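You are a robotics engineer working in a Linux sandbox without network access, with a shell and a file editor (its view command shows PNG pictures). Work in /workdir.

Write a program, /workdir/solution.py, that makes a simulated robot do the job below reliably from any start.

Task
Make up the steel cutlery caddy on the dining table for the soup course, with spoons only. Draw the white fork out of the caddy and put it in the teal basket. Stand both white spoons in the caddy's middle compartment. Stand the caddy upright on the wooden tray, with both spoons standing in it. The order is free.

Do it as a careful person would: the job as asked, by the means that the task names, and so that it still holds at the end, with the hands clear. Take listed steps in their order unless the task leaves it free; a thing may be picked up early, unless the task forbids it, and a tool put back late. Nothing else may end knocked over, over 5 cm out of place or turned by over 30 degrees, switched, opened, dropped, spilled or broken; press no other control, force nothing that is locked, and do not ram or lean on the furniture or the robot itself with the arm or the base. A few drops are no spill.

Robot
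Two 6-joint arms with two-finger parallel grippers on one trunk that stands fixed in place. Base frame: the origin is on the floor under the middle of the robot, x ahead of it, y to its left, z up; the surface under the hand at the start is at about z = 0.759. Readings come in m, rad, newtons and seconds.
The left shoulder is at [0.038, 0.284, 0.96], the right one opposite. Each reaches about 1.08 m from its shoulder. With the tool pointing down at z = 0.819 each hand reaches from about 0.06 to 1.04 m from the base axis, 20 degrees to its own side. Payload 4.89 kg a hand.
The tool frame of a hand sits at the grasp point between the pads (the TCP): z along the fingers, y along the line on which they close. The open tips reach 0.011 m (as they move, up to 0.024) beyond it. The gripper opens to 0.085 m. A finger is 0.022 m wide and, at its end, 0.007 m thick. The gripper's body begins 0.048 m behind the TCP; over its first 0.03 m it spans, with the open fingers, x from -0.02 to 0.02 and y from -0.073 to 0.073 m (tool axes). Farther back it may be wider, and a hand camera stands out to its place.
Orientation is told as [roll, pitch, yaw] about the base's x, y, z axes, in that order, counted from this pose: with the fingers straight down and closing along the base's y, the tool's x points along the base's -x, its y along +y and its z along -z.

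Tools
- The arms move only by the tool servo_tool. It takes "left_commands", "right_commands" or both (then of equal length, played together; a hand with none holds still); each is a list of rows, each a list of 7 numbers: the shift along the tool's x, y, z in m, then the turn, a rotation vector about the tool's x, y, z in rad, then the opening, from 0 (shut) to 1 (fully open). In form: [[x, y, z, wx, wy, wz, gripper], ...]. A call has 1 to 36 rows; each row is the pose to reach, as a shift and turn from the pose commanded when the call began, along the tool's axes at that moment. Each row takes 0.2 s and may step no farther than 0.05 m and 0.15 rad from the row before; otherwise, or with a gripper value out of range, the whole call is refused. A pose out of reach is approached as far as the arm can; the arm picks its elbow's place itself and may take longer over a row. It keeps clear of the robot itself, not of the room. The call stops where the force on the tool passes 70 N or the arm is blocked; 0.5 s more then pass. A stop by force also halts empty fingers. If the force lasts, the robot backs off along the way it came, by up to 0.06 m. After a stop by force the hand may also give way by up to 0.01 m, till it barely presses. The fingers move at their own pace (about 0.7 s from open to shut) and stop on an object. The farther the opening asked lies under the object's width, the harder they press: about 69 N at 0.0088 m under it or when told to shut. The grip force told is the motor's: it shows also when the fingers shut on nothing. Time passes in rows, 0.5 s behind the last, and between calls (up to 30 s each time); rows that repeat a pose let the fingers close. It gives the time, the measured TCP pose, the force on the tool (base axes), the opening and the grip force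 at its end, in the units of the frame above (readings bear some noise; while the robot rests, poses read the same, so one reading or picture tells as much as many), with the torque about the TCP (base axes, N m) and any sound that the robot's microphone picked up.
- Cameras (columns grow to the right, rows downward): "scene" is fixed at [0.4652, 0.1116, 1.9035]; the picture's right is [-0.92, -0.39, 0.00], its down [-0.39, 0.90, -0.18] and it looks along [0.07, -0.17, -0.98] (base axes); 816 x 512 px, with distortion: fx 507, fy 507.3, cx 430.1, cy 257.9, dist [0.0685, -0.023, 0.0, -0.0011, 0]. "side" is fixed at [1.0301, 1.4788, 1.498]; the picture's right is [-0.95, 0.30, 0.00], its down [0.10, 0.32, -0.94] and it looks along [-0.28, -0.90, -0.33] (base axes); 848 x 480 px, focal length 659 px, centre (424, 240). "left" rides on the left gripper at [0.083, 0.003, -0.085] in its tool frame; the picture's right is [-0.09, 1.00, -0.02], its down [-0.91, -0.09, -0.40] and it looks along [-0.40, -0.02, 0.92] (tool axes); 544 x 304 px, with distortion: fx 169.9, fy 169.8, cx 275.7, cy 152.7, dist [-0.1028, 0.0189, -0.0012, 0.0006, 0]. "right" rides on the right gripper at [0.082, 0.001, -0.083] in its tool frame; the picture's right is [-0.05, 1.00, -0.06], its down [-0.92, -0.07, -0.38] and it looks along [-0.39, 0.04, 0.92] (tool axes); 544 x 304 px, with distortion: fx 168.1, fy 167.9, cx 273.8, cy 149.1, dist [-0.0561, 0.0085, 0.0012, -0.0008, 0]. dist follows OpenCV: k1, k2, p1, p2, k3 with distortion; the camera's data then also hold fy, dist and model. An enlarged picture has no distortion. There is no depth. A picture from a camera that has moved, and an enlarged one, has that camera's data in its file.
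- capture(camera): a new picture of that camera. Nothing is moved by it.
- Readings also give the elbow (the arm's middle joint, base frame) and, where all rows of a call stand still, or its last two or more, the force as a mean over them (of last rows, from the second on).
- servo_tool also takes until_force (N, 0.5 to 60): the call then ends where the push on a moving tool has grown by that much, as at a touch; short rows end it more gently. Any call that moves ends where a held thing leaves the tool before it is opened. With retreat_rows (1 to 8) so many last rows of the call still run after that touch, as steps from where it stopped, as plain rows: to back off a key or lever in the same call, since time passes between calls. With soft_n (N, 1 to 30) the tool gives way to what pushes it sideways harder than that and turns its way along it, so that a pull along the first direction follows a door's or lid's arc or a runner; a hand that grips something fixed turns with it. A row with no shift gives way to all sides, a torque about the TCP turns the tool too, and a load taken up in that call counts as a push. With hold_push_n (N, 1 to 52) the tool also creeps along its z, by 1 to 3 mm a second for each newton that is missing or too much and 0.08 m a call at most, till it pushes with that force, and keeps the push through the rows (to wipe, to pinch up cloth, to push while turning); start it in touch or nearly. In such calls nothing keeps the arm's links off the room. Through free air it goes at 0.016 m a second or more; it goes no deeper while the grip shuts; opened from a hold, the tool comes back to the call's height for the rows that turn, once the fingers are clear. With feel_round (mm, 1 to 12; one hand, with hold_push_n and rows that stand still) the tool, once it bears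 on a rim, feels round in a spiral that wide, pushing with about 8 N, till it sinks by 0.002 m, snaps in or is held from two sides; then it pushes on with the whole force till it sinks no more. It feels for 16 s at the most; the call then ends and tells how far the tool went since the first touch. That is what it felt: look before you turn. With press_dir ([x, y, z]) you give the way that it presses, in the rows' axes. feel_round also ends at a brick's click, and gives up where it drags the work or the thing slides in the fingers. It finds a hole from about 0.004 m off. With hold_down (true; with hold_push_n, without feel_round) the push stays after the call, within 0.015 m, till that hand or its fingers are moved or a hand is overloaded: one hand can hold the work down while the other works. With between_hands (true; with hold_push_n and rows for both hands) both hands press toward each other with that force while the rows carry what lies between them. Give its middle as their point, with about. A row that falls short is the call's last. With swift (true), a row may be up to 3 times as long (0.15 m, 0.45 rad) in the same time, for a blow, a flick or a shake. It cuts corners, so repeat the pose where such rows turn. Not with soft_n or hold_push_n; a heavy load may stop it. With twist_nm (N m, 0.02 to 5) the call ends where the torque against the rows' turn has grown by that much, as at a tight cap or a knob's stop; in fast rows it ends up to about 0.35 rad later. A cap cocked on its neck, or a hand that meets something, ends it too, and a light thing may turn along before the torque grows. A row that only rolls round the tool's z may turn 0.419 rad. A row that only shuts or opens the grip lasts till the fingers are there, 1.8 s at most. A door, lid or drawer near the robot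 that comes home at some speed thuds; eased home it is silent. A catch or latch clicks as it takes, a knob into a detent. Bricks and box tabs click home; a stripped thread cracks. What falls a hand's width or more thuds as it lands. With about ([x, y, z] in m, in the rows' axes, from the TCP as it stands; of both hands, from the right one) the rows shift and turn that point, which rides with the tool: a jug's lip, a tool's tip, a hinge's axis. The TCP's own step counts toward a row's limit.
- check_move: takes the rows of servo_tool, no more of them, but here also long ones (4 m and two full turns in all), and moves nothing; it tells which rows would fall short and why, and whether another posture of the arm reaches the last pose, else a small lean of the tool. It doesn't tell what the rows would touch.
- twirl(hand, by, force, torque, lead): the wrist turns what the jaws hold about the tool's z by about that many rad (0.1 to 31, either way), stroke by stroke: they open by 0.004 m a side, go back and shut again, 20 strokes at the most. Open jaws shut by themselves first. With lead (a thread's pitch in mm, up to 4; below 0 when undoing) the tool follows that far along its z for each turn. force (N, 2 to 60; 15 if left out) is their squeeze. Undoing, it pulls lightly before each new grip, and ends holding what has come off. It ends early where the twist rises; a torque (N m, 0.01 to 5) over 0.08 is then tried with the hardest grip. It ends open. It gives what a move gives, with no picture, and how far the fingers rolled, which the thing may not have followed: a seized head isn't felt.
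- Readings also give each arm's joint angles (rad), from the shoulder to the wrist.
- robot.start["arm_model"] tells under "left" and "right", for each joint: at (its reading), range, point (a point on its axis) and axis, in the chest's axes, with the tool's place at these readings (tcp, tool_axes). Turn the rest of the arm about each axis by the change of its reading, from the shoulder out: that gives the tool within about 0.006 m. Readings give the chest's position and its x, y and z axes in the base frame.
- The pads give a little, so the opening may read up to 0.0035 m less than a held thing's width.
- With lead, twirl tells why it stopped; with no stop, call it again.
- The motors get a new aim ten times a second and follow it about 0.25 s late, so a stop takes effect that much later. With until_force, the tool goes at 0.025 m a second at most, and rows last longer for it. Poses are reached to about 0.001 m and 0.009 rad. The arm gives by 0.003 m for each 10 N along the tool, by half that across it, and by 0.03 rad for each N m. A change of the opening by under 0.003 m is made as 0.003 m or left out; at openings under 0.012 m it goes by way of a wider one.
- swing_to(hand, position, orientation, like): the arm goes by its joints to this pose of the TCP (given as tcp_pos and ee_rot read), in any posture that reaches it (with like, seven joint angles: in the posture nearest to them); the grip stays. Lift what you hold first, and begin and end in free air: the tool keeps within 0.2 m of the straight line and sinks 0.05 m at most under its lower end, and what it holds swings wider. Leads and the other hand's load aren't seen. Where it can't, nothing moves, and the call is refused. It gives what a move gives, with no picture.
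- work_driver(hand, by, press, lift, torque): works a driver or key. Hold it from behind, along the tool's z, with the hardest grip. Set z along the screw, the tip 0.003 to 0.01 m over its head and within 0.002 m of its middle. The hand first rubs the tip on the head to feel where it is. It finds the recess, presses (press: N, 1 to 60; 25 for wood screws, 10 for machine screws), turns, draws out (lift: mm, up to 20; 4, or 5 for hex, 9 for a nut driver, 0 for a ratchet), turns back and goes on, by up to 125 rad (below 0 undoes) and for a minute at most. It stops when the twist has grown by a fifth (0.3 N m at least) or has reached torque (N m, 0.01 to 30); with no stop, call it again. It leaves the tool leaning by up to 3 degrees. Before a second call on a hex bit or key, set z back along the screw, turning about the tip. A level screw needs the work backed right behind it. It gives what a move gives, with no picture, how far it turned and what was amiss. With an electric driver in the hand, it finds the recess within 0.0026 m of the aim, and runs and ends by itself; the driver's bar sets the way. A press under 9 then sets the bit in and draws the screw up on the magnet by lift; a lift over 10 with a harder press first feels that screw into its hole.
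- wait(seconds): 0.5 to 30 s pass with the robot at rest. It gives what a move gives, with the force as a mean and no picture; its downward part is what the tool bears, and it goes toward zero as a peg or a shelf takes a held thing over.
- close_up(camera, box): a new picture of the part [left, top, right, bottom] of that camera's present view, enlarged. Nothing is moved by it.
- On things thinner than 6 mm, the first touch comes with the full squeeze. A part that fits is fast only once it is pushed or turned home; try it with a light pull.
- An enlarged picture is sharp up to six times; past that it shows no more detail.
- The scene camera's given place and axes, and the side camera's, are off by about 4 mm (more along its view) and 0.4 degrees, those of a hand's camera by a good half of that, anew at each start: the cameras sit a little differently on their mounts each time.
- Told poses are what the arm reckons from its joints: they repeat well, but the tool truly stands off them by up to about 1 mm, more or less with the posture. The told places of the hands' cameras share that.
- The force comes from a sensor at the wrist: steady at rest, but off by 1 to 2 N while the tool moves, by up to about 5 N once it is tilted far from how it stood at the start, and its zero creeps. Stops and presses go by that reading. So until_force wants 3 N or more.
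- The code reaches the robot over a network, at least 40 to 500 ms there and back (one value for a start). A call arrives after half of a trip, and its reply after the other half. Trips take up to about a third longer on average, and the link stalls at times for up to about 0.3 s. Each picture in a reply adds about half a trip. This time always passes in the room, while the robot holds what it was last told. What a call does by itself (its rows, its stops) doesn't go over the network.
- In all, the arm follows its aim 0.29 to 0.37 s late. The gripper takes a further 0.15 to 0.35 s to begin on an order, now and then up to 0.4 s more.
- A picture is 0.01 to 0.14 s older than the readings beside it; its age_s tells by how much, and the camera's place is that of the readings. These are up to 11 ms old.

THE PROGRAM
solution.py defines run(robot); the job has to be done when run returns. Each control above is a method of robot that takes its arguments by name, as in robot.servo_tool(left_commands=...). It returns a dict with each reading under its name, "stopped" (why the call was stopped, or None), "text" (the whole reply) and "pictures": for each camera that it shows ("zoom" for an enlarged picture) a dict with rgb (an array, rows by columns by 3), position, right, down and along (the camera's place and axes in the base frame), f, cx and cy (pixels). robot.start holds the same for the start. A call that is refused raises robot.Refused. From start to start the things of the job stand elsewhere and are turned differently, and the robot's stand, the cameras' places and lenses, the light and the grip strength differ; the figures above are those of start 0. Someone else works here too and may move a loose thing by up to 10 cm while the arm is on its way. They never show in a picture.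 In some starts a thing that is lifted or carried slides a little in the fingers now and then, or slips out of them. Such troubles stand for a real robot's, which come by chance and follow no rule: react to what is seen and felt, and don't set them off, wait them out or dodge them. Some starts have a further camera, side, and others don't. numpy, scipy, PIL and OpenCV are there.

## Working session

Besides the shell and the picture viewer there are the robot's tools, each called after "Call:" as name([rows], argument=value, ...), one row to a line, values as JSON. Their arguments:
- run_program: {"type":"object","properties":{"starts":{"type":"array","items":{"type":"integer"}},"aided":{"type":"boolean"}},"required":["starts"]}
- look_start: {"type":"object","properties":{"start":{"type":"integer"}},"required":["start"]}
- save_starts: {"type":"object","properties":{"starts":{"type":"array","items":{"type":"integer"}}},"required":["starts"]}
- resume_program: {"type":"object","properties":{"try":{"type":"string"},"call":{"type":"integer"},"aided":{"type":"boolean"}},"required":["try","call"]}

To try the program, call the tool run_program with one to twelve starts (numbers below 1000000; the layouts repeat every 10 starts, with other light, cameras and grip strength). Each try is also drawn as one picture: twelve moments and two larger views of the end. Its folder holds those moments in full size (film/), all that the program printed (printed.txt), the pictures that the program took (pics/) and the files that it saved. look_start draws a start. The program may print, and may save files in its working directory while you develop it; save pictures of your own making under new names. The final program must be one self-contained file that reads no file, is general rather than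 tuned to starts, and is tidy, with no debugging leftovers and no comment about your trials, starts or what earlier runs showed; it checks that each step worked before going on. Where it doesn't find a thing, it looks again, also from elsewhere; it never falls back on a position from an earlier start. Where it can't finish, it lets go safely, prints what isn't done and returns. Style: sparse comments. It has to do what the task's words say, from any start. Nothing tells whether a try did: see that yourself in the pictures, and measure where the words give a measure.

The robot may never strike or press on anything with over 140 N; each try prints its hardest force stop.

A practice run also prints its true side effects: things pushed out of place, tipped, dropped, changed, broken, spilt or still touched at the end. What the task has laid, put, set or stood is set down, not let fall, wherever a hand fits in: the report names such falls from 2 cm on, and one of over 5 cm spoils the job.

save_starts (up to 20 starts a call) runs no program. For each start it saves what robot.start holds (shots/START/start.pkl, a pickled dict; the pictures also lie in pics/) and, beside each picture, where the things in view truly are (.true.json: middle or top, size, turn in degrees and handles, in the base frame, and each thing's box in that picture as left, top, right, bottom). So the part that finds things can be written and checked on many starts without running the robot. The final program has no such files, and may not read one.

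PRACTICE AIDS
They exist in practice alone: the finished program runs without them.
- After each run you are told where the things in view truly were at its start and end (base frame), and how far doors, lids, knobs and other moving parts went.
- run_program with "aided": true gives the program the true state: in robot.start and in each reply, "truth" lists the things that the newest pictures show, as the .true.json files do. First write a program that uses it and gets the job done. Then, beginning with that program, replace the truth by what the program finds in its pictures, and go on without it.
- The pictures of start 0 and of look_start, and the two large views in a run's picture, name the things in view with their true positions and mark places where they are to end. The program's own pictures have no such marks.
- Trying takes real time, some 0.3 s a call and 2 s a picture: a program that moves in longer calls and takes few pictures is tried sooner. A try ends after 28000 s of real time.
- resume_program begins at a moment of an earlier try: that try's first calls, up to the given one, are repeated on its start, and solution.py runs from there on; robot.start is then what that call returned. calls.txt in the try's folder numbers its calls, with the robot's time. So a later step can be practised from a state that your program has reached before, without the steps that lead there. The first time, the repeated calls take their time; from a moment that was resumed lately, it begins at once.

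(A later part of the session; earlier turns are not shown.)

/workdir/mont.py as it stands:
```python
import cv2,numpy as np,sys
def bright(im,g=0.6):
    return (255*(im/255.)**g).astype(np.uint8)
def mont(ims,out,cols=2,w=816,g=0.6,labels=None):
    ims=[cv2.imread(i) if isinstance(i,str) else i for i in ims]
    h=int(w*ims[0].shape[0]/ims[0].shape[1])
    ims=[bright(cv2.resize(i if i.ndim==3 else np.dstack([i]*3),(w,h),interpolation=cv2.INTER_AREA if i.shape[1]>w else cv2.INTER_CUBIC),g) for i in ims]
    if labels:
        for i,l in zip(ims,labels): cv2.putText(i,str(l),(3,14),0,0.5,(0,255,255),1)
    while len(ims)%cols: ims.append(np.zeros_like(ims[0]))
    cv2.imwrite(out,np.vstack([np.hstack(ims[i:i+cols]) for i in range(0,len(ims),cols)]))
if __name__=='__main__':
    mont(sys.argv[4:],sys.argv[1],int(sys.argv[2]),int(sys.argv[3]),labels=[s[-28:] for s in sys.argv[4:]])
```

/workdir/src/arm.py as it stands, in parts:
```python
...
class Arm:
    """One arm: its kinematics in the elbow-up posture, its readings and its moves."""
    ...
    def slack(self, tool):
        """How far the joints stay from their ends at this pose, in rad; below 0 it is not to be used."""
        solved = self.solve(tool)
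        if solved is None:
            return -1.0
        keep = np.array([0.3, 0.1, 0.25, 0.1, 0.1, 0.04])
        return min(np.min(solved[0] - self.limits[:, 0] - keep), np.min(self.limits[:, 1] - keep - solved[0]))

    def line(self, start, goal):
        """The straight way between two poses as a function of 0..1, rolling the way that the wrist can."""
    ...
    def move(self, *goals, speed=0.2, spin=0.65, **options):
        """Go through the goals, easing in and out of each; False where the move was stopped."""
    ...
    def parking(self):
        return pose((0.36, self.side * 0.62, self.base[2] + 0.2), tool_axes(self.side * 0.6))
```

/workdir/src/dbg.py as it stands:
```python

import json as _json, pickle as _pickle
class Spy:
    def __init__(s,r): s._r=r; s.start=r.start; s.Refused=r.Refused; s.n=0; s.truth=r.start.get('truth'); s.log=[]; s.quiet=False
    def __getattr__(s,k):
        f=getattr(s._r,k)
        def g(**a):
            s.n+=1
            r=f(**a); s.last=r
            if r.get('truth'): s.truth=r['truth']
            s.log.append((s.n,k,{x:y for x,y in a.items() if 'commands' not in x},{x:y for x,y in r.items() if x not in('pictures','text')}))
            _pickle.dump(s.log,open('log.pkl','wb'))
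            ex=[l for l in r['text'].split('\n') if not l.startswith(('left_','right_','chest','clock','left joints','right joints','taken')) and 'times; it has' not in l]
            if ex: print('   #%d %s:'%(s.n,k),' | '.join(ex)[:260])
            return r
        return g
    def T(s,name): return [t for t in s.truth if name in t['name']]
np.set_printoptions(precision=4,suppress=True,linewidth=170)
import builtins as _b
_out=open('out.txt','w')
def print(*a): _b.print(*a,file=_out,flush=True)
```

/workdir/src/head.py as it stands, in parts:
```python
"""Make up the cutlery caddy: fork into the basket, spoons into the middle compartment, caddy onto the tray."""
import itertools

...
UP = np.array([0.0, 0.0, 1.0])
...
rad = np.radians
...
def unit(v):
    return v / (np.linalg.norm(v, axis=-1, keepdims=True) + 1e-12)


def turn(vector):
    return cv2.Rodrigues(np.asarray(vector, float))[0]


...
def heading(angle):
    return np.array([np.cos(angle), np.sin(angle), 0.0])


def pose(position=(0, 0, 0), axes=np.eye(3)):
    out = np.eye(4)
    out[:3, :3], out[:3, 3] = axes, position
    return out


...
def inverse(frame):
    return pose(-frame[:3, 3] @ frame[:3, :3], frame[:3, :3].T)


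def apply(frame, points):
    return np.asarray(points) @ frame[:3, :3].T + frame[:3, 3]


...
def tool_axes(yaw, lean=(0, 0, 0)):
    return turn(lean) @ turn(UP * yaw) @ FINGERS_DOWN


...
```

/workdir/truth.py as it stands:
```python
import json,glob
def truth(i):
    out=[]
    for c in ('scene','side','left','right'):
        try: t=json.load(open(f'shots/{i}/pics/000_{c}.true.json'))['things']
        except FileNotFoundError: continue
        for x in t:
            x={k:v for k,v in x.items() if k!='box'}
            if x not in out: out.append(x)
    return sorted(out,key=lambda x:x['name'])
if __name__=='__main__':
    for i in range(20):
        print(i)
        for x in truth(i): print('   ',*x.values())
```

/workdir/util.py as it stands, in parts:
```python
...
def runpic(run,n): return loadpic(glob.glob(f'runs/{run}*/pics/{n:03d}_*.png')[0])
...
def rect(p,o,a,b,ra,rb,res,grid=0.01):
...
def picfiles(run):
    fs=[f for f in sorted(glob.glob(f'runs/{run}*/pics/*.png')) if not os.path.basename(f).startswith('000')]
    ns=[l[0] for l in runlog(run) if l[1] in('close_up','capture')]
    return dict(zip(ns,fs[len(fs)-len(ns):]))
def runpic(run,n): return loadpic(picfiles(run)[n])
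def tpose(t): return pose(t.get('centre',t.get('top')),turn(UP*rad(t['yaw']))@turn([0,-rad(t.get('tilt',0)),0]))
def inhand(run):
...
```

Call:
run_program(starts=[0], aided=true)

```text
start 0: the program ran to its end; ended at 179 s after 93 calls; force stops 0; side effects: plastic fork was let fall 2 cm into its place; picture: runs/005_start0/film.png
truly, at the start (base frame, m): plastic fork middle [0.586, -0.031, 0.847], turned -11.0 degrees; slotted basket middle [0.442, -0.295, 0.817], turned 130.0 degrees; plastic spoon middle [0.293, -0.051, 0.765], turned -99.0 degrees; middle caddy compartment top [0.596, 0.03, 0.769], turned -116.0 degrees; plastic spoon middle [0.419, 0.171, 0.765], turned -139.0 degrees; cutlery caddy middle [0.596, 0.03, 0.822], turned -116.0 degrees; tray top [0.861, 0.034, 0.768], turned 89.0 degrees
truly, at the end (base frame, m): plastic fork middle [0.437, -0.291, 0.769], turned -49.0 degrees; slotted basket middle [0.442, -0.295, 0.817], turned 130.0 degrees; plastic spoon middle [0.293, -0.051, 0.765], turned -99.0 degrees; middle caddy compartment top [0.858, 0.05, 0.777], turned -91.0 degrees; plastic spoon middle [0.86, 0.061, 0.845], turned -8.0 degrees; cutlery caddy middle [0.858, 0.05, 0.83], turned -91.0 degrees; tray top [0.861, 0.034, 0.768], turned 89.0 degrees
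```

```bash
cd /workdir; cut -c1-170 runs/005*/out.txt; python3 -c "
from util import *
inhand('005')
f=picfiles('005'); ks=list(f)[:24]
mont([f[k] for k in ks],'v/a.png',4,440,0.6,ks)
"
```

```text
4 gripped right [ 0.5985 -0.0327  0.91  ] [0.61 1.14 2.36] 0.0248 39.9
   truth [([0.587, -0.031, 0.847], -10.0, 67, [0.768, 0.925])]
6 lifted right [ 0.5981 -0.0333  1.0494] [-0.4  1.3  1.8] 0.0248 40.6
9 in basket right [ 0.4715 -0.3303  0.8267] [-1.1 -0.5 -0.1] 0.0248 39.5
   truth [([0.436, -0.287, 0.794], -50.0, 21, [0.763, 0.826])]
   truth [([0.442, -0.295, 0.817], 130.0, 0, [0.759, 0.874])]
12  right [ 0.4715 -0.3302  0.8267] [-1.15 -0.42  0.12] 0.0284 0.1
   truth [([0.437, -0.291, 0.769], -49.0, 0, [0.763, 0.775])]
   truth [([0.442, -0.295, 0.817], 130.0, 0, [0.759, 0.874])]
   #14 servo_tool: left hand out of reach, approached as far as the arm can: row 30 (row 30: the arm would meet the other arm; short by 0.008 m and 0.0 rad)
   #16 servo_tool: left hand out of reach, approached as far as the arm can: row 1 (row 1: the arm would meet the other arm; short by 0.005 m and 0.0 rad)
   #17 servo_tool: left hand out of reach, approached as far as the arm can: row 3 (row 3: the arm would meet the other arm; short by 0.003 m and 0.0 rad)
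   #18 servo_tool: left hand out of reach, approached as far as the arm can: row 2 (row 2: the arm would meet the other arm; short by 0.003 m and 0.0 rad)
18 touch left [ 0.2849 -0.1084  0.8788] [-1.2 -0.5 -2.3] 0.0484 0.1
   #19 servo_tool: left hand out of reach, approached as far as the arm can: row 1 (row 1: the arm would meet the other arm; short by 0.01 m and 0.0 rad)
20 gripped left [ 0.2849 -0.1084  0.8788] [-1.33 -0.31 -2.29] 0.0272 0.1
   truth [([0.293, -0.051, 0.765], -99.0, 0, [0.759, 0.772]), ([0.419, 0.171, 0.765], -139.0, 0, [0.759, 0.772])]
22 lifted left [ 0.2835 -0.1084  0.9841] [-1.4  0.  -2.9] 0.0272 0.1
   truth [([0.293, -0.051, 0.765], -99.0, 0, [0.759, 0.772]), ([0.419, 0.171, 0.765], -139.0, 0, [0.759, 0.772])]
27 inserted left [0.4213 0.0963 0.9607] [ 0.7 -1.2 -0.3] 0.0272 0.0
   truth [([0.293, -0.051, 0.765], -99.0, 0, [0.759, 0.772]), ([0.419, 0.171, 0.765], -139.0, 0, [0.759, 0.772])]
   truth [([0.293, -0.051, 0.765], -99.0, 0, [0.759, 0.772]), ([0.419, 0.171, 0.765], -139.0, 0, [0.759, 0.772])]
   #37 servo_tool: stopped in row 9 (left hand): the force on the tool changed by as much as was asked; the commanded pose now lies on the row's line, as far along as the
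37 touch left [0.3749 0.1325 0.783 ] [-1.  -0.9 -2.1] 0.0484 0.3
39 gripped left [0.3748 0.1323 0.7845] [-1.08 -1.13 -2.12] 0.034 41.0
   truth [([0.293, -0.051, 0.765], -99.0, 0, [0.759, 0.772]), ([0.419, 0.171, 0.765], -139.0, 0, [0.759, 0.772])]
41 lifted left [0.375  0.1329 0.9836] [-0.8 -1.1 -2.7] 0.034 41.0
   truth [([0.293, -0.051, 0.765], -99.0, 0, [0.759, 0.772]), ([0.419, 0.171, 0.964], -139.0, 0, [0.958, 0.971])]
   truth [([0.293, -0.051, 0.765], -99.0, 0, [0.759, 0.772]), ([0.615, -0.001, 1.104], -28.0, 42, [1.047, 1.162])]
   truth [([0.293, -0.051, 0.765], -99.0, 0, [0.759, 0.772]), ([0.624, 0.006, 1.102], -115.0, 76, [1.024, 1.18])]
   truth [([0.293, -0.051, 0.765], -99.0, 0, [0.759, 0.772]), ([0.616, -0.006, 1.103], 64.0, 75, [1.025, 1.181])]
52 inserted left [0.6023 0.0437 0.9103] [ 0.4 -1.3 -0.4] 0.034 40.7
   truth [([0.293, -0.051, 0.765], -99.0, 0, [0.759, 0.772]), ([0.608, 0.042, 0.85], -30.0, 78, [0.772, 0.928])]
   truth [([0.293, -0.051, 0.765], -99.0, 0, [0.759, 0.772]), ([0.602, 0.039, 0.836], -32.0, 54, [0.768, 0.904])]
63 at caddy left [0.5573 0.0486 0.8767] [-0.16  0.09  0.21] 0.018 0.1
65 gripped left [0.5573 0.0487 0.8767] [-0.27  0.15  0.21] 0.004 65.2
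   truth [([0.596, 0.03, 0.822], -116.0, 0, [0.759, 0.884])]
68 lifted left [0.5572 0.0481 0.9555] [ 0.02  0.12 -2.82] 0.004 65.6
[0.03, 0.09, 0.02]
   truth [([0.595, 0.029, 0.901], -116.0, 0, [0.838, 0.963])]
   truth [([0.293, -0.051, 0.765], -99.0, 0, [0.759, 0.772]), ([0.602, 0.039, 0.915], -32.0, 54, [0.847, 0.983])]
   #72 servo_tool: stopped in row 12 (left hand): the force on the tool changed by as much as was asked; the commanded pose now lies on the row's line, as far along as th
72 down left [0.5577 0.0486 0.8767] [ 0.3  0.1 -1.8] 0.004 65.5
[0.5574 0.0488 0.876 ]
73  left [0.5578 0.0486 0.8768] [ 0.26 -0.11 -2.13] 0.004 65.5
   truth [([0.293, -0.051, 0.765], -99.0, 0, [0.759, 0.772]), ([0.603, 0.039, 0.836], -32.0, 54, [0.768, 0.904])]
   truth [([0.596, 0.03, 0.822], -116.0, 0, [0.759, 0.884])]
79 at caddy left [0.5979 0.0618 0.8724] [ 0.05 -0.41 -0.31] 0.018 0.1
81 gripped left [0.5979 0.0618 0.8724] [-0.05 -0.27 -0.16] 0.0029 63.8
   truth [([0.596, 0.03, 0.822], -116.0, 0, [0.759, 0.884])]
84 lifted left [0.5982 0.0611 0.9512] [-0.06 -0.42 -2.53] 0.0029 65.1
[0.1, -0.04, 0.07]
   truth [([0.596, 0.03, 0.894], -116.0, 1, [0.83, 0.958])]
   truth [([0.293, -0.051, 0.765], -99.0, 0, [0.759, 0.772]), ([0.602, 0.039, 0.908], -33.0, 53, [0.841, 0.976])]
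   #88 servo_tool: stopped in row 9 (left hand): the force on the tool changed by as much as was asked; the commanded pose now lies on the row's line, as far along as the
88 down left [0.8483 0.0792 0.8888] [-0.3 -0.6 -2.2] 0.0029 64.3
[0.8485 0.0792 0.881 ]
89  left [0.8484 0.0792 0.8889] [-0.16 -0.47 -2.44] 0.0029 64.4
   truth [([0.293, -0.051, 0.765], -99.0, 0, [0.759, 0.772]), ([0.86, 0.061, 0.845], -8.0, 54, [0.776, 0.913])]
   truth [([0.858, 0.05, 0.83], -91.0, 0, [0.768, 0.893])]
4 10.3 right plastic fork [50. -0. 40.] pitch 64 yaw 0 0.0248 39.9
6 12.8 right plastic fork [51. -0. 40.] pitch 65 yaw 0 0.0248 40.6
7 16.3 right plastic fork [51.  0. 40.] pitch 61 yaw 1 0.0248 40.4
8 18.9 right plastic fork [52.  0. 40.] pitch 61 yaw 1 0.0248 39.5
9 22.0 right plastic fork [51.  0. 40.] pitch 61 yaw 0 0.0248 39.5
39 76.5 left plastic spoon [31. -0. 54.] pitch 48 yaw -0 0.034 41.0
41 78.8 left plastic spoon [31.  0. 53.] pitch 48 yaw -0 0.034 41.0
43 84.1 left plastic spoon [31. -0. 53.] pitch 45 yaw 1 0.034 41.4
45 89.1 left plastic spoon [31.  2. 52.] pitch 47 yaw -2 0.034 40.5
47 97.0 left plastic spoon [30.  3. 52.] pitch 48 yaw -3 0.034 40.0
49 102.4 left plastic spoon [31.  2. 51.] pitch 48 yaw -3 0.034 40.0
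51 105.1 left plastic spoon [31.  2. 51.] pitch 48 yaw -3 0.034 40.5
52 106.8 left plastic spoon [31.  3. 52.] pitch 48 yaw -3 0.034 40.7
65 129.0 left cutlery caddy [ 0. 43. 55.] pitch 90 yaw -0 0.004 65.2
67 131.8 left cutlery caddy [-1. 43. 54.] pitch 90 yaw -0 0.004 65.6
68 132.8 left cutlery caddy [-1. 43. 54.] pitch 90 yaw -0 0.004 65.6
70 134.2 left cutlery caddy [-0. 43. 55.] pitch 90 yaw -0 0.004 65.3
71 136.2 left cutlery caddy [-0. 43. 54.] pitch 90 yaw 0 0.004 64.9
72 139.2 left cutlery caddy [-0. 42. 55.] pitch 90 yaw -0 0.004 65.5
73 140.2 left cutlery caddy [-0. 42. 55.] pitch 90 yaw -0 0.004 65.5
81 156.3 left cutlery caddy [  6. -30.  51.] pitch 24 yaw -90 0.0029 63.8
83 159.1 left cutlery caddy [  9. -29.  58.] pitch 21 yaw -89 0.0029 64.5
84 160.1 left cutlery caddy [  9. -29.  58.] pitch 21 yaw -89 0.0029 65.1
86 163.9 left cutlery caddy [  9. -29.  57.] pitch 28 yaw -89 0.0029 64.0
87 165.9 left cutlery caddy [  9. -29.  58.] pitch 28 yaw -89 0.0029 63.9
88 168.2 left cutlery caddy [  9. -29.  58.] pitch 3 yaw -89 0.0029 64.3
89 169.3 left cutlery caddy [ 10. -29.  58.] pitch 3 yaw -89 0.0029 64.4
```

View /workdir/v/a.png

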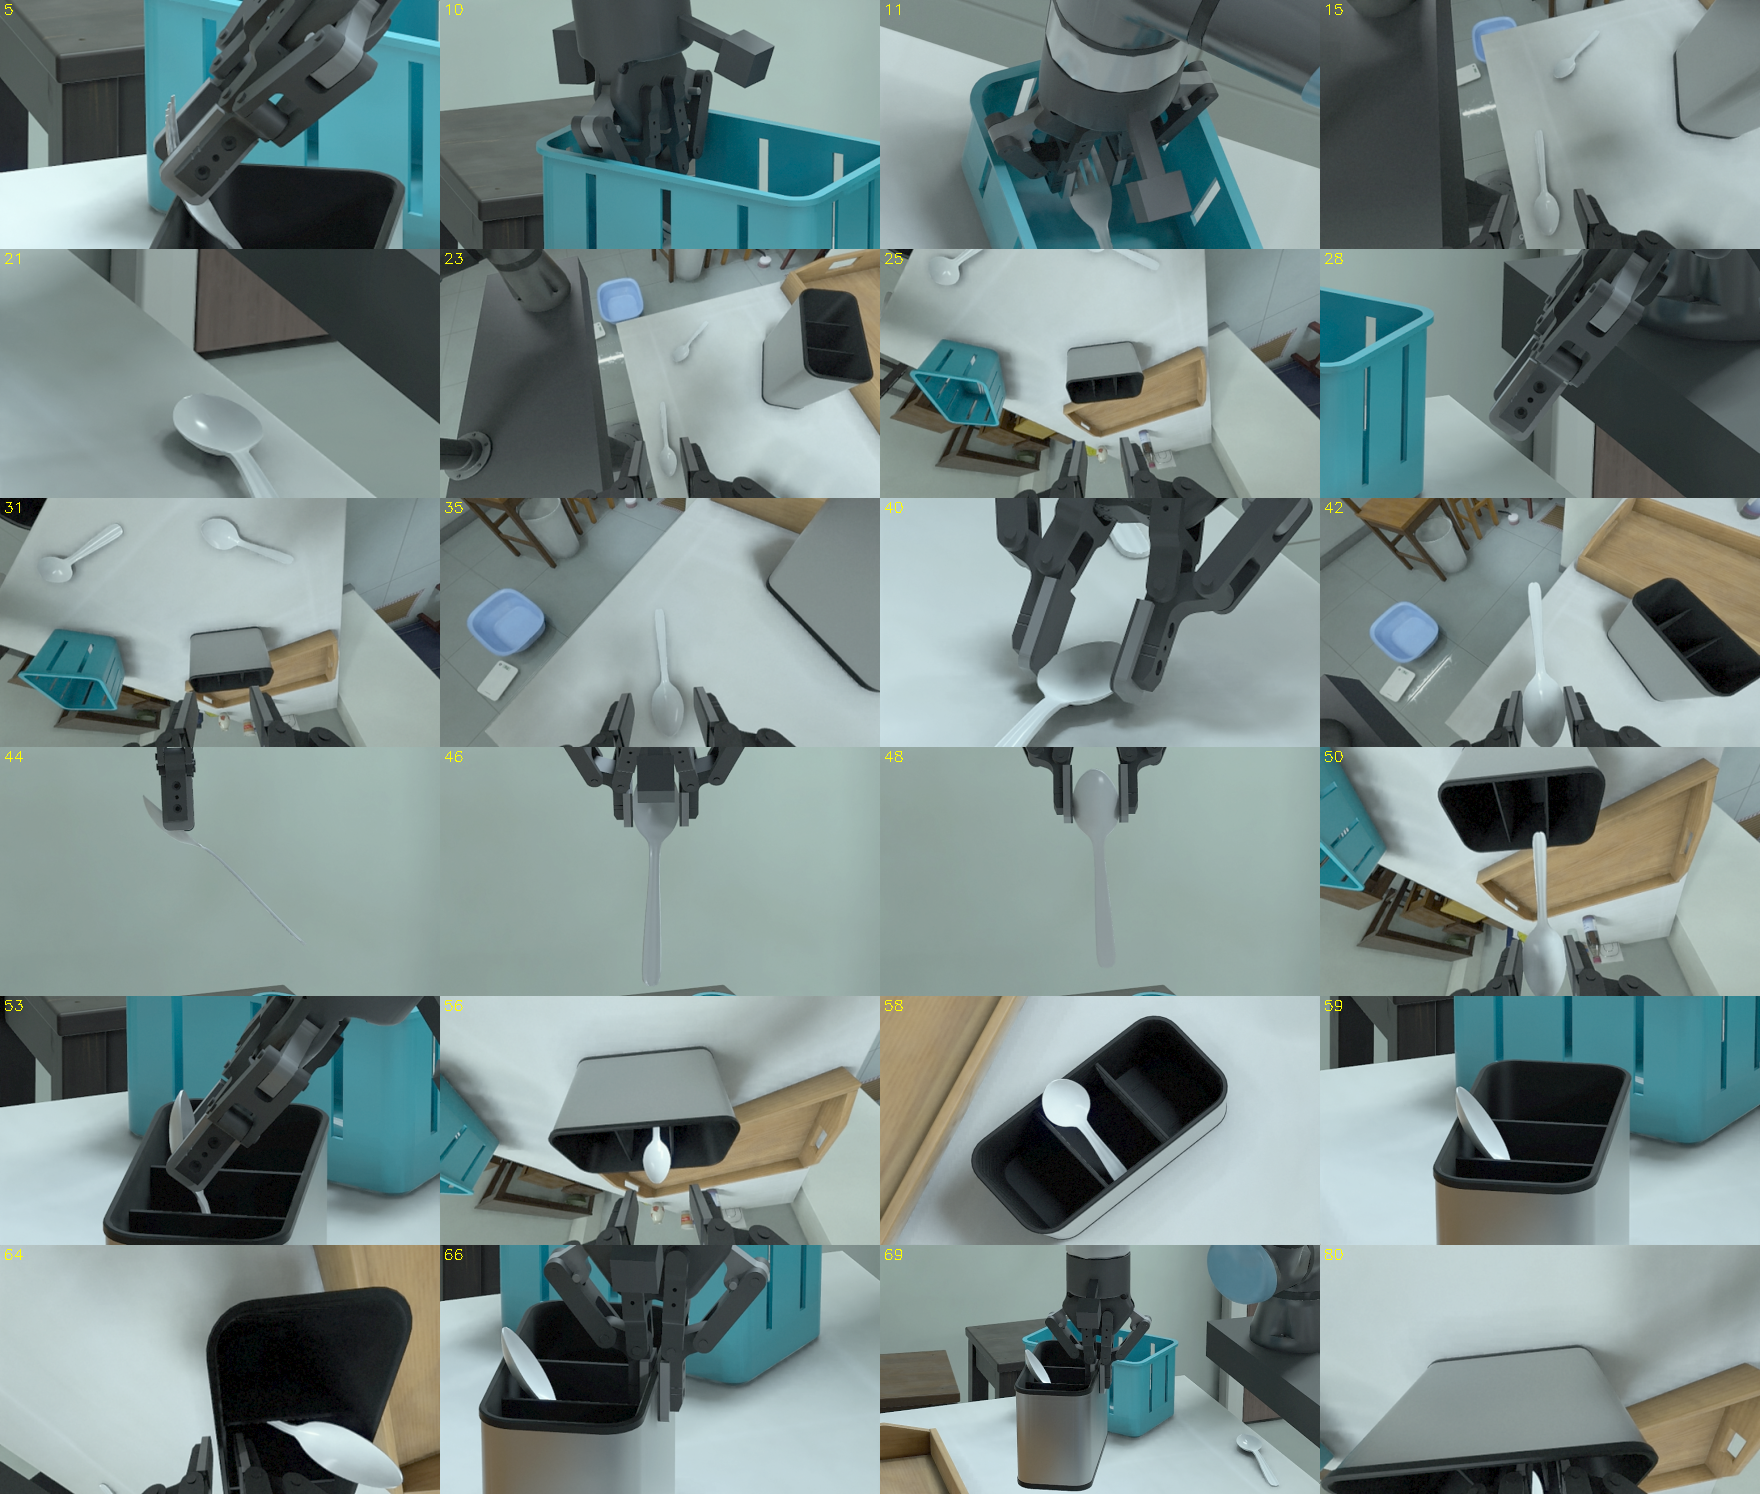

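```bash
cd /workdir; python3 -c "
from util import *
T={t['name'].split()[-1]:t for t in truth(0)}
O=np.load('runs/005_start0/spoon_edge.npy'); a=rect(runpic('005',44),O[:3,3],O[:3,0],-O[:3,2],(-.1,.1),(-.025,.015),0.000125,0.005)
a=np.clip((a.astype(int)-130)*3,0,255).astype(np.uint8)
O=tpose(T['caddy']); O[2,3]=0.884; b=rect(runpic('003',24),O[:3,3],O[:3,0],O[:3,1],(-.1,.1),(-.07,.07),0.00025,0.01)
O=tpose(T['basket']); O[2,3]=0.874; c=rect(runpic('003',22),O[:3,3],O[:3,0],O[:3,1],(-.08,.12),(-.07,.07),0.00025,0.01)
O=tpose(T['tray'])@pose((0.23,0,0)); O[2,3]=0.759; d=rect(runpic('003',27),O[:3,3],O[:3,1],-O[:3,2],(-.16,.16),(-.09,.02),0.0004,0.01)
O=tpose(T['tray']); O[2,3]=0.804; e=rect(runpic('003',26),O[:3,3],O[:3,1],O[:3,0],(-.16,.16),(.14,.25),0.0004,0.01)
cv2.imwrite('v/a.png',np.vstack([a[:,:1600],np.hstack([b[:560,:800],c[:560,:800]]),np.hstack([d[:275,:800],e[:275,:800]])]))
"
```

```text
(no output)
```

View /workdir/v/a.png

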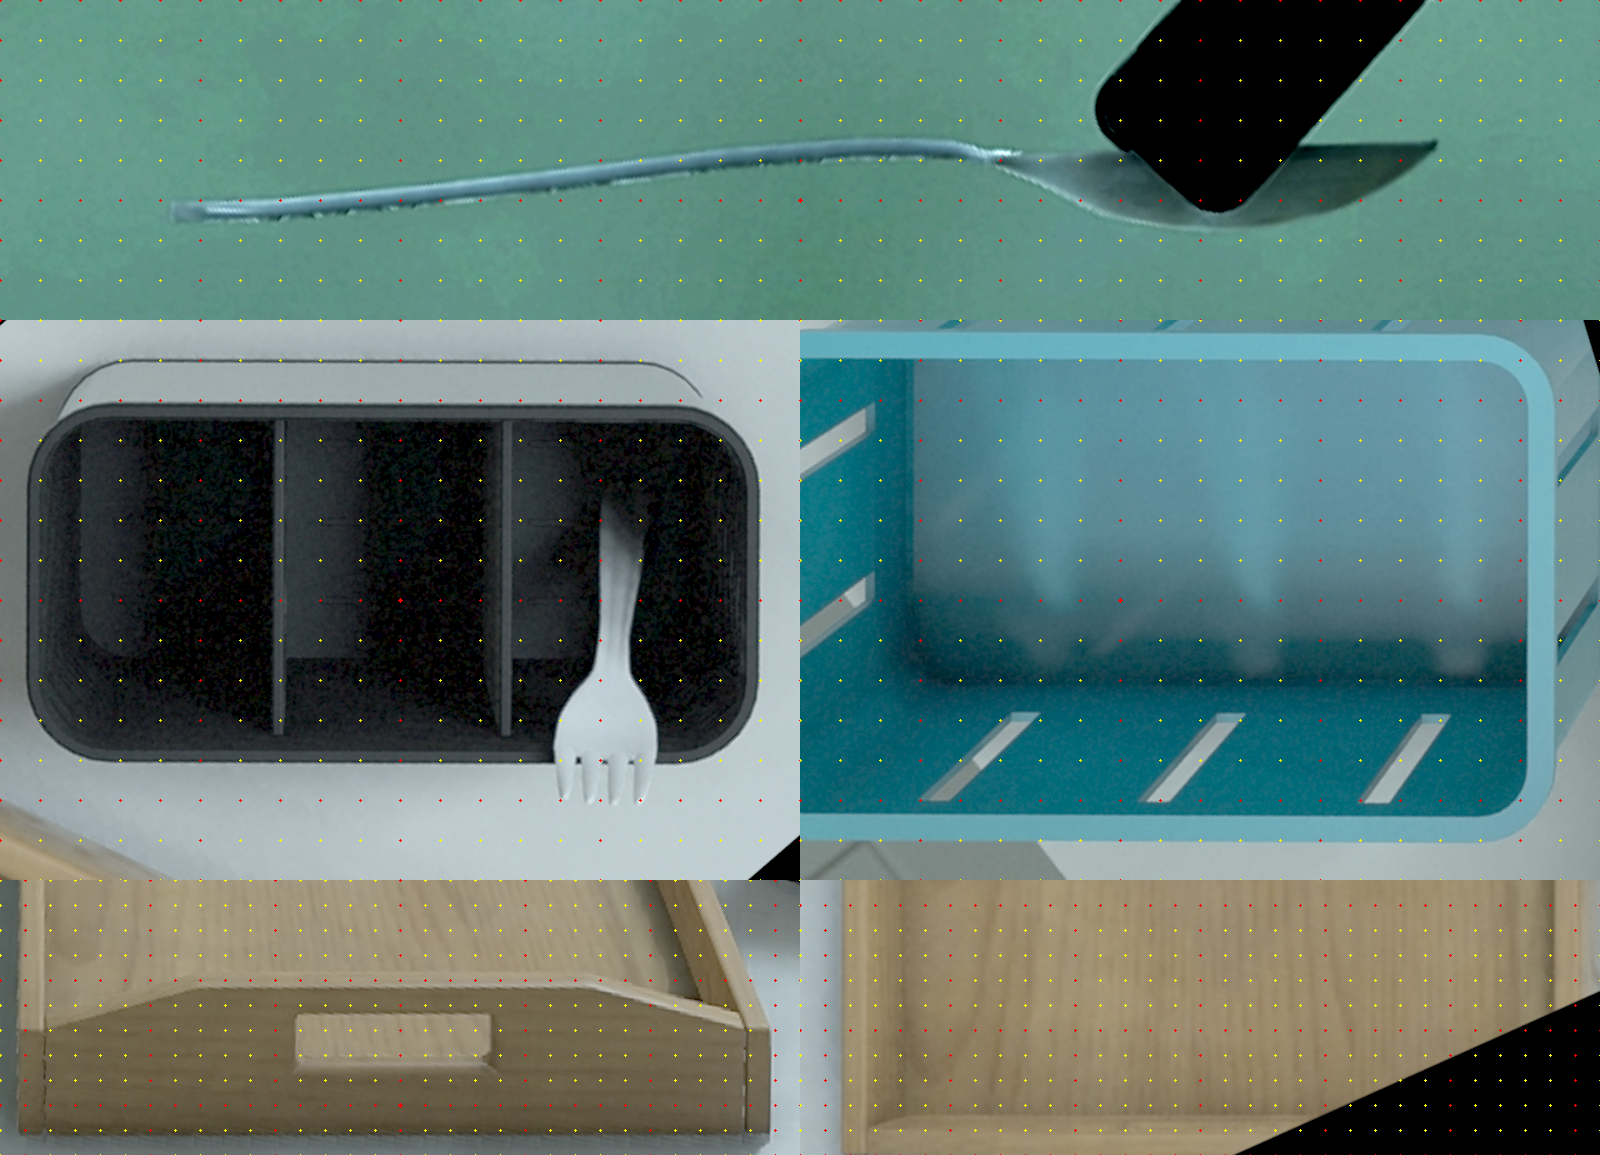

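```bash
cd /workdir; cat > src/things.py <<'E'

def chain(start, end, radius, count):
    """Balls (x, y, z, radius) along a line."""
    return np.column_stack([np.linspace(start, end, count), np.full(count, radius)])


def place_balls(frame, balls):
    return np.column_stack([apply(frame, balls[:, :3]), balls[:, 3]])


def beyond(*overhangs):
    """Signed distance to a block, from how far a point lies past each of its faces."""
    overhangs = np.array(overhangs)
    return np.linalg.norm(np.maximum(overhangs, 0), axis=0) + np.minimum(overhangs.max(axis=0), 0)


# ---------------------------------------------------------------- the things

def brightness(rgb):
    return rgb.mean(axis=-1)


class Vessel:
    """An open box. Its frame lies at the middle of its foot, x along its length."""

    def __init__(self, frame, size=None):
        self.frame = frame
        self.size = np.array(self.SIZE if size is None else size)

    def at(self, frame):
        return type(self)(frame, self.size)

    def outside(self, local):
        """How far points of its own frame lie outside its outline, seen from above."""
        half = self.size / 2 - self.CORNER
        return beyond(np.abs(local[..., 0]) - half[0], np.abs(local[..., 1]) - half[1]) - self.CORNER

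    def covers(self, points, margin=0.0):
        return self.outside(apply(inverse(self.frame), points)) < margin

    def rim_height(self, local):
        return np.full(len(local), self.size[2])

    def distance(self, points):
        local = apply(inverse(self.frame), points)
        outside = self.outside(local)
        return beyond(np.abs(outside + self.WALL / 2) - self.WALL / 2, local[:, 2] - self.rim_height(local))

    def rim(self, count=96, inset=0.0):
        """Points round the rim in its own frame, counter-clockwise."""
        half, radius = self.size / 2 - self.CORNER, self.CORNER - inset
        path = np.array([half * np.sign(heading(rad(quarter + 45))) + radius * heading(rad(quarter + step))
                         for quarter in range(0, 360, 90) for step in range(0, 91, 10)])
        points = resample(path, count)
        points[:, 2] = self.rim_height(points)
        return points

    def outline(self, eye):
        """Where its colour ends as seen from the eye: at the rim, or lower on the walls that face the eye."""
        top, low = self.rim(), self.rim(inset=self.LIP)
        low[:, 2] = self.size[2] - self.SKIRT
        along = tangents(top * (1, 1, 0))
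        outward = np.cross(along, UP)
        sight = apply(inverse(self.frame), eye) - top
        facing = np.sum(outward * sight, axis=1) / sight[:, 2] > self.LIP / self.SKIRT
        return np.where(facing[:, None], low, top), along

    def corners(self, margin=0.0, low=0.0, high=0.0):
        half = self.size / 2 + margin
        box = itertools.product((-half[0], half[0]), (-half[1], half[1]), (low, self.size[2] + high))
        return apply(self.frame, list(box))

    def strayed(self, other):
        return np.linalg.norm(self.corners() - self.at(other.frame).corners(), axis=1).max()


class Caddy(Vessel):
    NAME = "caddy"
    SIZE, CORNER, WALL, FLOOR, SKIRT, LIP = (0.184, 0.090, 0.125), 0.022, 0.0045, 0.009, 0.006, 0.0
    DIVIDER, DIVIDER_DROP = 0.0285, 0.012

    @staticmethod
    def tint(rgb):
        return -40 * np.log(brightness(rgb) + 20)

    @staticmethod
    def mask(rgb):
        grey = brightness(rgb)
        return grey < 0.2 * np.percentile(grey[::4, ::4], 90)

    def distance(self, points):
        local = apply(inverse(self.frame), points)
        divider = beyond(np.abs(np.abs(local[:, 0]) - self.DIVIDER) - 0.0015, np.abs(local[:, 1]) - self.size[1] / 2,
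                         local[:, 2] - self.size[2] + self.DIVIDER_DROP)
        return np.minimum(super().distance(points), divider)

    def compartment(self, local):
        """-1 or 1 for the ends, 0 for the middle."""
        return np.sign(local[..., 0]) * (np.abs(local[..., 0]) > self.DIVIDER)

    def shows(self, local, eye):
        """Whether points of its own frame can be seen from the eye, past its walls and dividers."""
        sight = apply(inverse(self.frame), eye) - local
        sight = sight / sight[..., 2:]
        depth = self.size[2] - local[..., 2:]
        through_rim = (depth[..., 0] < 0) | (self.outside(local + sight * depth) < -self.WALL)
        over_dividers = local + sight * np.maximum(depth - self.DIVIDER_DROP, 0)
        return through_rim & (self.compartment(over_dividers) == self.compartment(local))

    def balls(self):
        ring = self.rim(48, 0.005)[:, :2]
        return np.array([[*p, z, 0.005] for z in np.linspace(0.005, self.size[2] - 0.005, 4) for p in ring])


class Basket(Vessel):
    NAME = "basket"
    SIZE, CORNER, WALL, FLOOR, SKIRT, LIP = (0.208, 0.128, 0.115), 0.019, 0.0065, 0.004, 0.112, 0.004

    @staticmethod
    def tint(rgb):
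        return 100 * (rgb[..., 1] - rgb[..., 0]) / (rgb[..., 1] + rgb[..., 0] + 12)

    @staticmethod
    def mask(rgb):
        return (Basket.tint(rgb) > 14) & (rgb[..., 2] > 0.8 * rgb[..., 1]) & (rgb[..., 2] < 1.55 * rgb[..., 1])


class Tray(Vessel):
    NAME = "tray"
    SIZE, CORNER, WALL, FLOOR, SKIRT, LIP = (0.46, 0.305, 0.04), 0.002, 0.011, 0.009, 0.04, 0.0
    HANDLE = 0.018

    @staticmethod
    def tint(rgb):
        return 100 * (rgb[..., 0] - rgb[..., 2]) / (rgb[..., 0] + rgb[..., 2] + 12)

    @staticmethod
    def mask(rgb):
        return Tray.tint(rgb) > 16

    def rim_height(self, local):
        at_end = np.abs(local[:, 0]) > self.size[0] / 2 - 0.05
        return self.size[2] + self.HANDLE * at_end * np.clip((self.size[1] / 2 - np.abs(local[:, 1])) / 0.07, 0, 1)


def resample(path, count):
    """Evenly spaced points on a closed path."""
    path = np.vstack([path, path[:1]])
    length = np.concatenate([[0], np.cumsum(np.linalg.norm(np.diff(path, axis=0), axis=1))])
    marks = np.linspace(0, length[-1], count, endpoint=False)
    return np.column_stack([np.interp(marks, length, column) for column in path.T])


def tangents(path):
    return unit(np.roll(path, -1, axis=0) - np.roll(path, 1, axis=0))


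class Piece:
    """A piece of cutlery. Its frame lies under the end of its handle, x towards its head, z out of its hollow side.

    EDGE is half of its outline and ARCH the height of that outline, both in mm from the handle's end.
    """

    def __init__(self, frame, match=0.0):
        self.frame, self.match = frame, match

    def at(self, frame):
        return type(self)(frame, self.match)

    @classmethod
    def spine(cls, along):
        along = np.asarray(along)
        return np.stack([along, 0 * along, np.interp(along, *np.transpose(cls.ARCH) / 1000)], axis=-1)

    @classmethod
    def width(cls, along):
        edge = np.array(cls.EDGE) / 1000
        return 2 * np.interp(along, *edge[:edge[:, 0].argmax() + 1].T)

    @classmethod
    def outline(cls, count=140):
        half = np.array(cls.EDGE) / 1000
        flat = resample(np.vstack([half, half[::-1] * (1, -1)]), count)
        points = cls.spine(flat[:, 0]) + np.outer(flat[:, 1], (0, 1, 0))
        return points, tangents(points)

    @classmethod
    def balls(cls):
        return np.column_stack([np.vstack([cls.outline(70)[0], (cls.HEAD, 0, 0.0012)]), np.full(71, 0.0012)])

    @classmethod
    def face_down(cls):
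        """Its frame when it lies hollow side down, in the frame that it has hollow side up."""
        axes = turn((0, cls.FACE_DOWN_SLOPE, 0)) @ np.diag([1.0, -1.0, -1.0])
        return pose((0, 0, 0.0012 - (cls.outline()[0] @ axes[2]).min()), axes)

    def point(self, along):
        return apply(self.frame, self.spine(along))

    def points(self):
        return apply(self.frame, self.outline(40)[0])

    def distance(self, points):
        local = apply(inverse(self.frame), points)
        along = np.clip(local[:, 0], 0, self.LENGTH)
        gap = np.abs(local - self.spine(along))
        return beyond(gap[:, 0], gap[:, 1] - self.width(along) / 2, gap[:, 2] - 0.0015)


class Spoon(Piece):
    NAME = "spoon"
    LENGTH, HEAD, FACE_DOWN_SLOPE = 0.157, 0.130, -0.097
    EDGE = ((0, 0), (1.5, 3.5), (4, 5.4), (8, 6.3), (15, 6.4), (35, 6), (60, 5), (85, 3.9), (98, 4), (103, 4.7),
            (107, 7.5), (112, 12), (116, 14.3), (120, 15.8), (125, 16.8), (130, 17.1), (138, 16.2), (146, 13),
            (153, 7.8), (156, 3.5), (157, 0))
    ARCH = ((0, 1.2), (16, 2), (41, 4.8), (66, 7.9), (85, 9.6), (97, 9.7), (106, 9.1), (130, 10), (157, 11.1))


class Fork(Piece):
    NAME = "fork"
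    LENGTH, HEAD, FACE_DOWN_SLOPE = 0.164, 0.130, -0.088
    EDGE = ((0, 0), (1.5, 3.8), (4, 5.7), (9, 6.6), (15, 6.7), (35, 6.2), (60, 5), (85, 3.7), (95, 3.7), (103, 4.6),
            (108, 7.2), (114, 10.2), (121, 11.9), (130, 12.3), (140, 11.7), (152, 10.7), (164, 8.7), (150, 7.2),
            (128, 7.3), (128, 5.6), (150, 4.8), (164, 2.8), (150, 1.1), (128, 0.8))
    ARCH = ((0, 1.8), (30, 3.7), (60, 7.3), (85, 9.4), (97, 9.1), (105, 6.4), (118, 4), (128, 3.4), (140, 3.6),
            (153, 5.8), (164, 10.7))


def tip_reach(opening):
    """How far the finger tips stand out beyond the TCP."""
    return np.sqrt(0.057 ** 2 - (opening / 2 - 0.006) ** 2) - 0.033


@functools.lru_cache(maxsize=None)
def hand_balls(opening):
    """The gripper and its camera as balls in the tool frame."""
    half, tip = opening / 2, tip_reach(opening)
    knuckle = [np.interp(opening, (0, 0.035, 0.085), v) for v in ((0.056, 0.061, 0.063), (-0.064, -0.073, -0.088))]
    finger = [chain((x, half + 0.0035, tip - inset), (x, half + 0.0035, tip - 0.036), 0.0035, 8)
              for x, inset in ((0.0025, 0.0035), (0.0075, 0.004))]
    finger += [chain((0.004, half + 0.009, tip - 0.011), (0.004, half + 0.009, tip - 0.04), 0.0045, 6),
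               chain((0.007, half + 0.007, tip - 0.045), (0.007, half + 0.026, tip - 0.051), 0.006, 4),
               chain((0.01, half + 0.007, tip - 0.052), (0.014, 0.013, -0.077), 0.0065, 7),
               chain((0.0075, half + 0.026, tip - 0.051), (0.0075, *knuckle), 0.006, 9),
               chain((0, 0.01, -0.064), (0, 0.027, -0.083), 0.015, 3)]
    body = [[*(0.0275 * heading(a) - 0.112 * UP), 0.01] for a in np.arange(0, 6.2, 0.45)]
    return np.vstack([np.vstack(finger) * (x, y, 1, 1) for x in (1, -1) for y in (1, -1)] + [
        body, chain((0, 0, -0.14), (0, 0, -0.26), 0.041, 7), chain((-0.04, 0, -0.097), (-0.04, 0, -0.107), 0.023, 2),
        chain((0.045, 0, -0.118), (0.065, 0, -0.108), 0.009, 3), [[0.081, 0, -0.1, 0.022]]])

E
cat > src/view.py <<'E'

# ---------------------------------------------------------------- pictures

class View:
    """A picture without distortion, with the place of its camera."""

    DIRECTIONS = 16

    def __init__(self, rgb, eye, axes, focal, centre):
        self.rgb, self.eye, self.axes, self.focal, self.centre = rgb, eye, axes, focal, np.asarray(centre, float)
        self.shape = np.array(rgb.shape[1::-1])
        self.maps = {}

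    @classmethod
    def of(cls, picture):
        axes = np.column_stack([picture[k] for k in ("right", "down", "along")])
        return cls(np.asarray(picture["rgb"], np.float32), np.array(picture["position"]), axes, picture["f"],
                   (picture["cx"] - 0.5, picture["cy"] - 0.5))

    def project(self, points):
        local = (points - self.eye) @ self.axes
        return self.centre + self.focal * local[..., :2] / np.maximum(local[..., 2:], 0.01)


class Cameras:
    def __init__(self, robot, arms):
        self.robot, self.arms = robot, {arm.name: arm for arm in arms}
        self.data = robot.start["pictures"]
        self.mounts = {}
        for name, picture in self.data.items():
            view = View.of(picture)
            self.mounts[name] = inverse(self.carrier(name)) @ pose(view.eye, view.axes)

    def carrier(self, name):
        return self.arms[name].tool if name in self.arms else np.eye(4)

    def pixels(self, name, points):
        data = self.data[name]
        local = apply(inverse(self.carrier(name) @ self.mounts[name]), points)
        ray = np.clip(local[:, :2] / np.maximum(local[:, 2:], 0.01), -1.7, 1.7)
        k1, k2 = data.get("dist", (0, 0))[:2]
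        square = np.minimum(np.sum(ray ** 2, axis=1, keepdims=True), (data["cx"] / data["f"]) ** 2 * 1.4)
        return (data["cx"], data["cy"]) + data["f"] * ray * (1 + k1 * square + k2 * square ** 2)

    def part(self, name, low, high):
        box = [int(v) for v in (*low, *high)]
        return View.of(self.robot.close_up(camera=name, box=box)["pictures"]["zoom"])

    def bounds(self, name, points, margin):
        points = np.asarray(points)
        pixels = self.pixels(name, np.vstack([points + s * margin for s in np.vstack([np.eye(3), -np.eye(3)])]))
        shape = np.array(self.data[name]["rgb"].shape[1::-1])
        low, high = np.clip(pixels.min(axis=0), 0, shape), np.clip(pixels.max(axis=0), 0, shape)
        half = np.maximum(high - low, shape / 6) / 2
        middle = np.clip((low + high) / 2, half, shape - half)
        return middle - half, middle + half

    def close_up(self, name, points, margin=0.015):
        return self.part(name, *self.bounds(name, points, margin))

E
sed -i 's/^import itertools/import functools\nimport itertools/' src/head.py
cat > src/e4.py <<'E'
def look_pose(arm,cams,eye,target):
    best=None
    m=cams.mounts[arm.name][:3,3]; aim=np.array([-np.sin(rad(11)),0,np.cos(rad(11))]); d=unit(target-eye)
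    for yaw in rad(np.arange(-180,180,15)):
        A=tool_axes(yaw); h=np.cross(A@aim,d); A=turn(unit(h)*np.arcsin(np.linalg.norm(h)))@A
        T=pose(eye-A@m,A)
        if arm.slack(T)<0.05: continue
        c=arm.line(arm.tool,T)[2]
        if best is None or c<best[0]: best=(c,T)
    return best and best[1]
def run(robot):
    robot=Spy(robot); s=robot.start
    L,R=Arm(robot,'left'),Arm(robot,'right'); cams=Cameras(robot,(L,R))
    T={k:robot.T(k) for k in ('fork','spoon','basket','cutlery','tray')}
    def tpose(t): return pose(t.get('centre',t.get('top')),turn(UP*rad(t['yaw'])))
    zt=T['cutlery'][0]['foot_top_z'][0]
    def get(n,c):
        C=tpose(T[n][0]); C[2,3]=zt; return c(C)
    def tag(m): print('pic',robot.n,m)
    L.move(L.parking(),speed=0.22); R.move(R.parking(),speed=0.22)
    for x in (0,400):
        for y in (0,250): cams.part('scene',(x,y),(x+416,y+262)); tag('tile')
    for t in T['spoon']: cams.close_up('scene',apply(tpose(t),[[-.08,0,0],[.08,0,0]]),0.025); tag('spoon')
    C=get('cutlery',Caddy); B=get('basket',Basket); Y=get('tray',Tray)
    cams.close_up('scene',C.corners(0,0.1,0.04)); tag('caddyscene')
    a=L if C.frame[1,3]>0 else R
    for u,v in ((0.07,0.06),(-0.07,-0.06)):
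        p=look_pose(a,cams,apply(C.frame,[u,v,0.125+0.24]),apply(C.frame,[0,0,0.125]))
        if p is None: print('no look'); continue
        a.move(p); cams.close_up(a.name,C.corners(0,0.11,0.03),0.005); tag('caddyhand')
    cams.close_up(a.name,apply(a.tool,[[x,y,z] for x in(-.011,.011) for y in (-.055,.055) for z in (-.01,.012)]),0.005); tag('fingers')
    for V,h,n in ((B,0.38,'basket'),(Y,0.5,'tray')):
        c=V.frame[:3,3]; back=unit((a.base-c)*(1,1,0))
        for k in (0,0.1,0.2,0.3):
            p=look_pose(a,cams,c+UP*h+back*k,c)
            if p is not None:
                a.move(p); cams.close_up(a.name,V.corners()); tag(n); break
    cams.part(a.name,(0,0),(544,304)); tag('wide')
E
cat src/head.py src/things.py src/view.py src/arm.py src/dbg.py src/e4.py > solution.py
```

```text
(no output)
```

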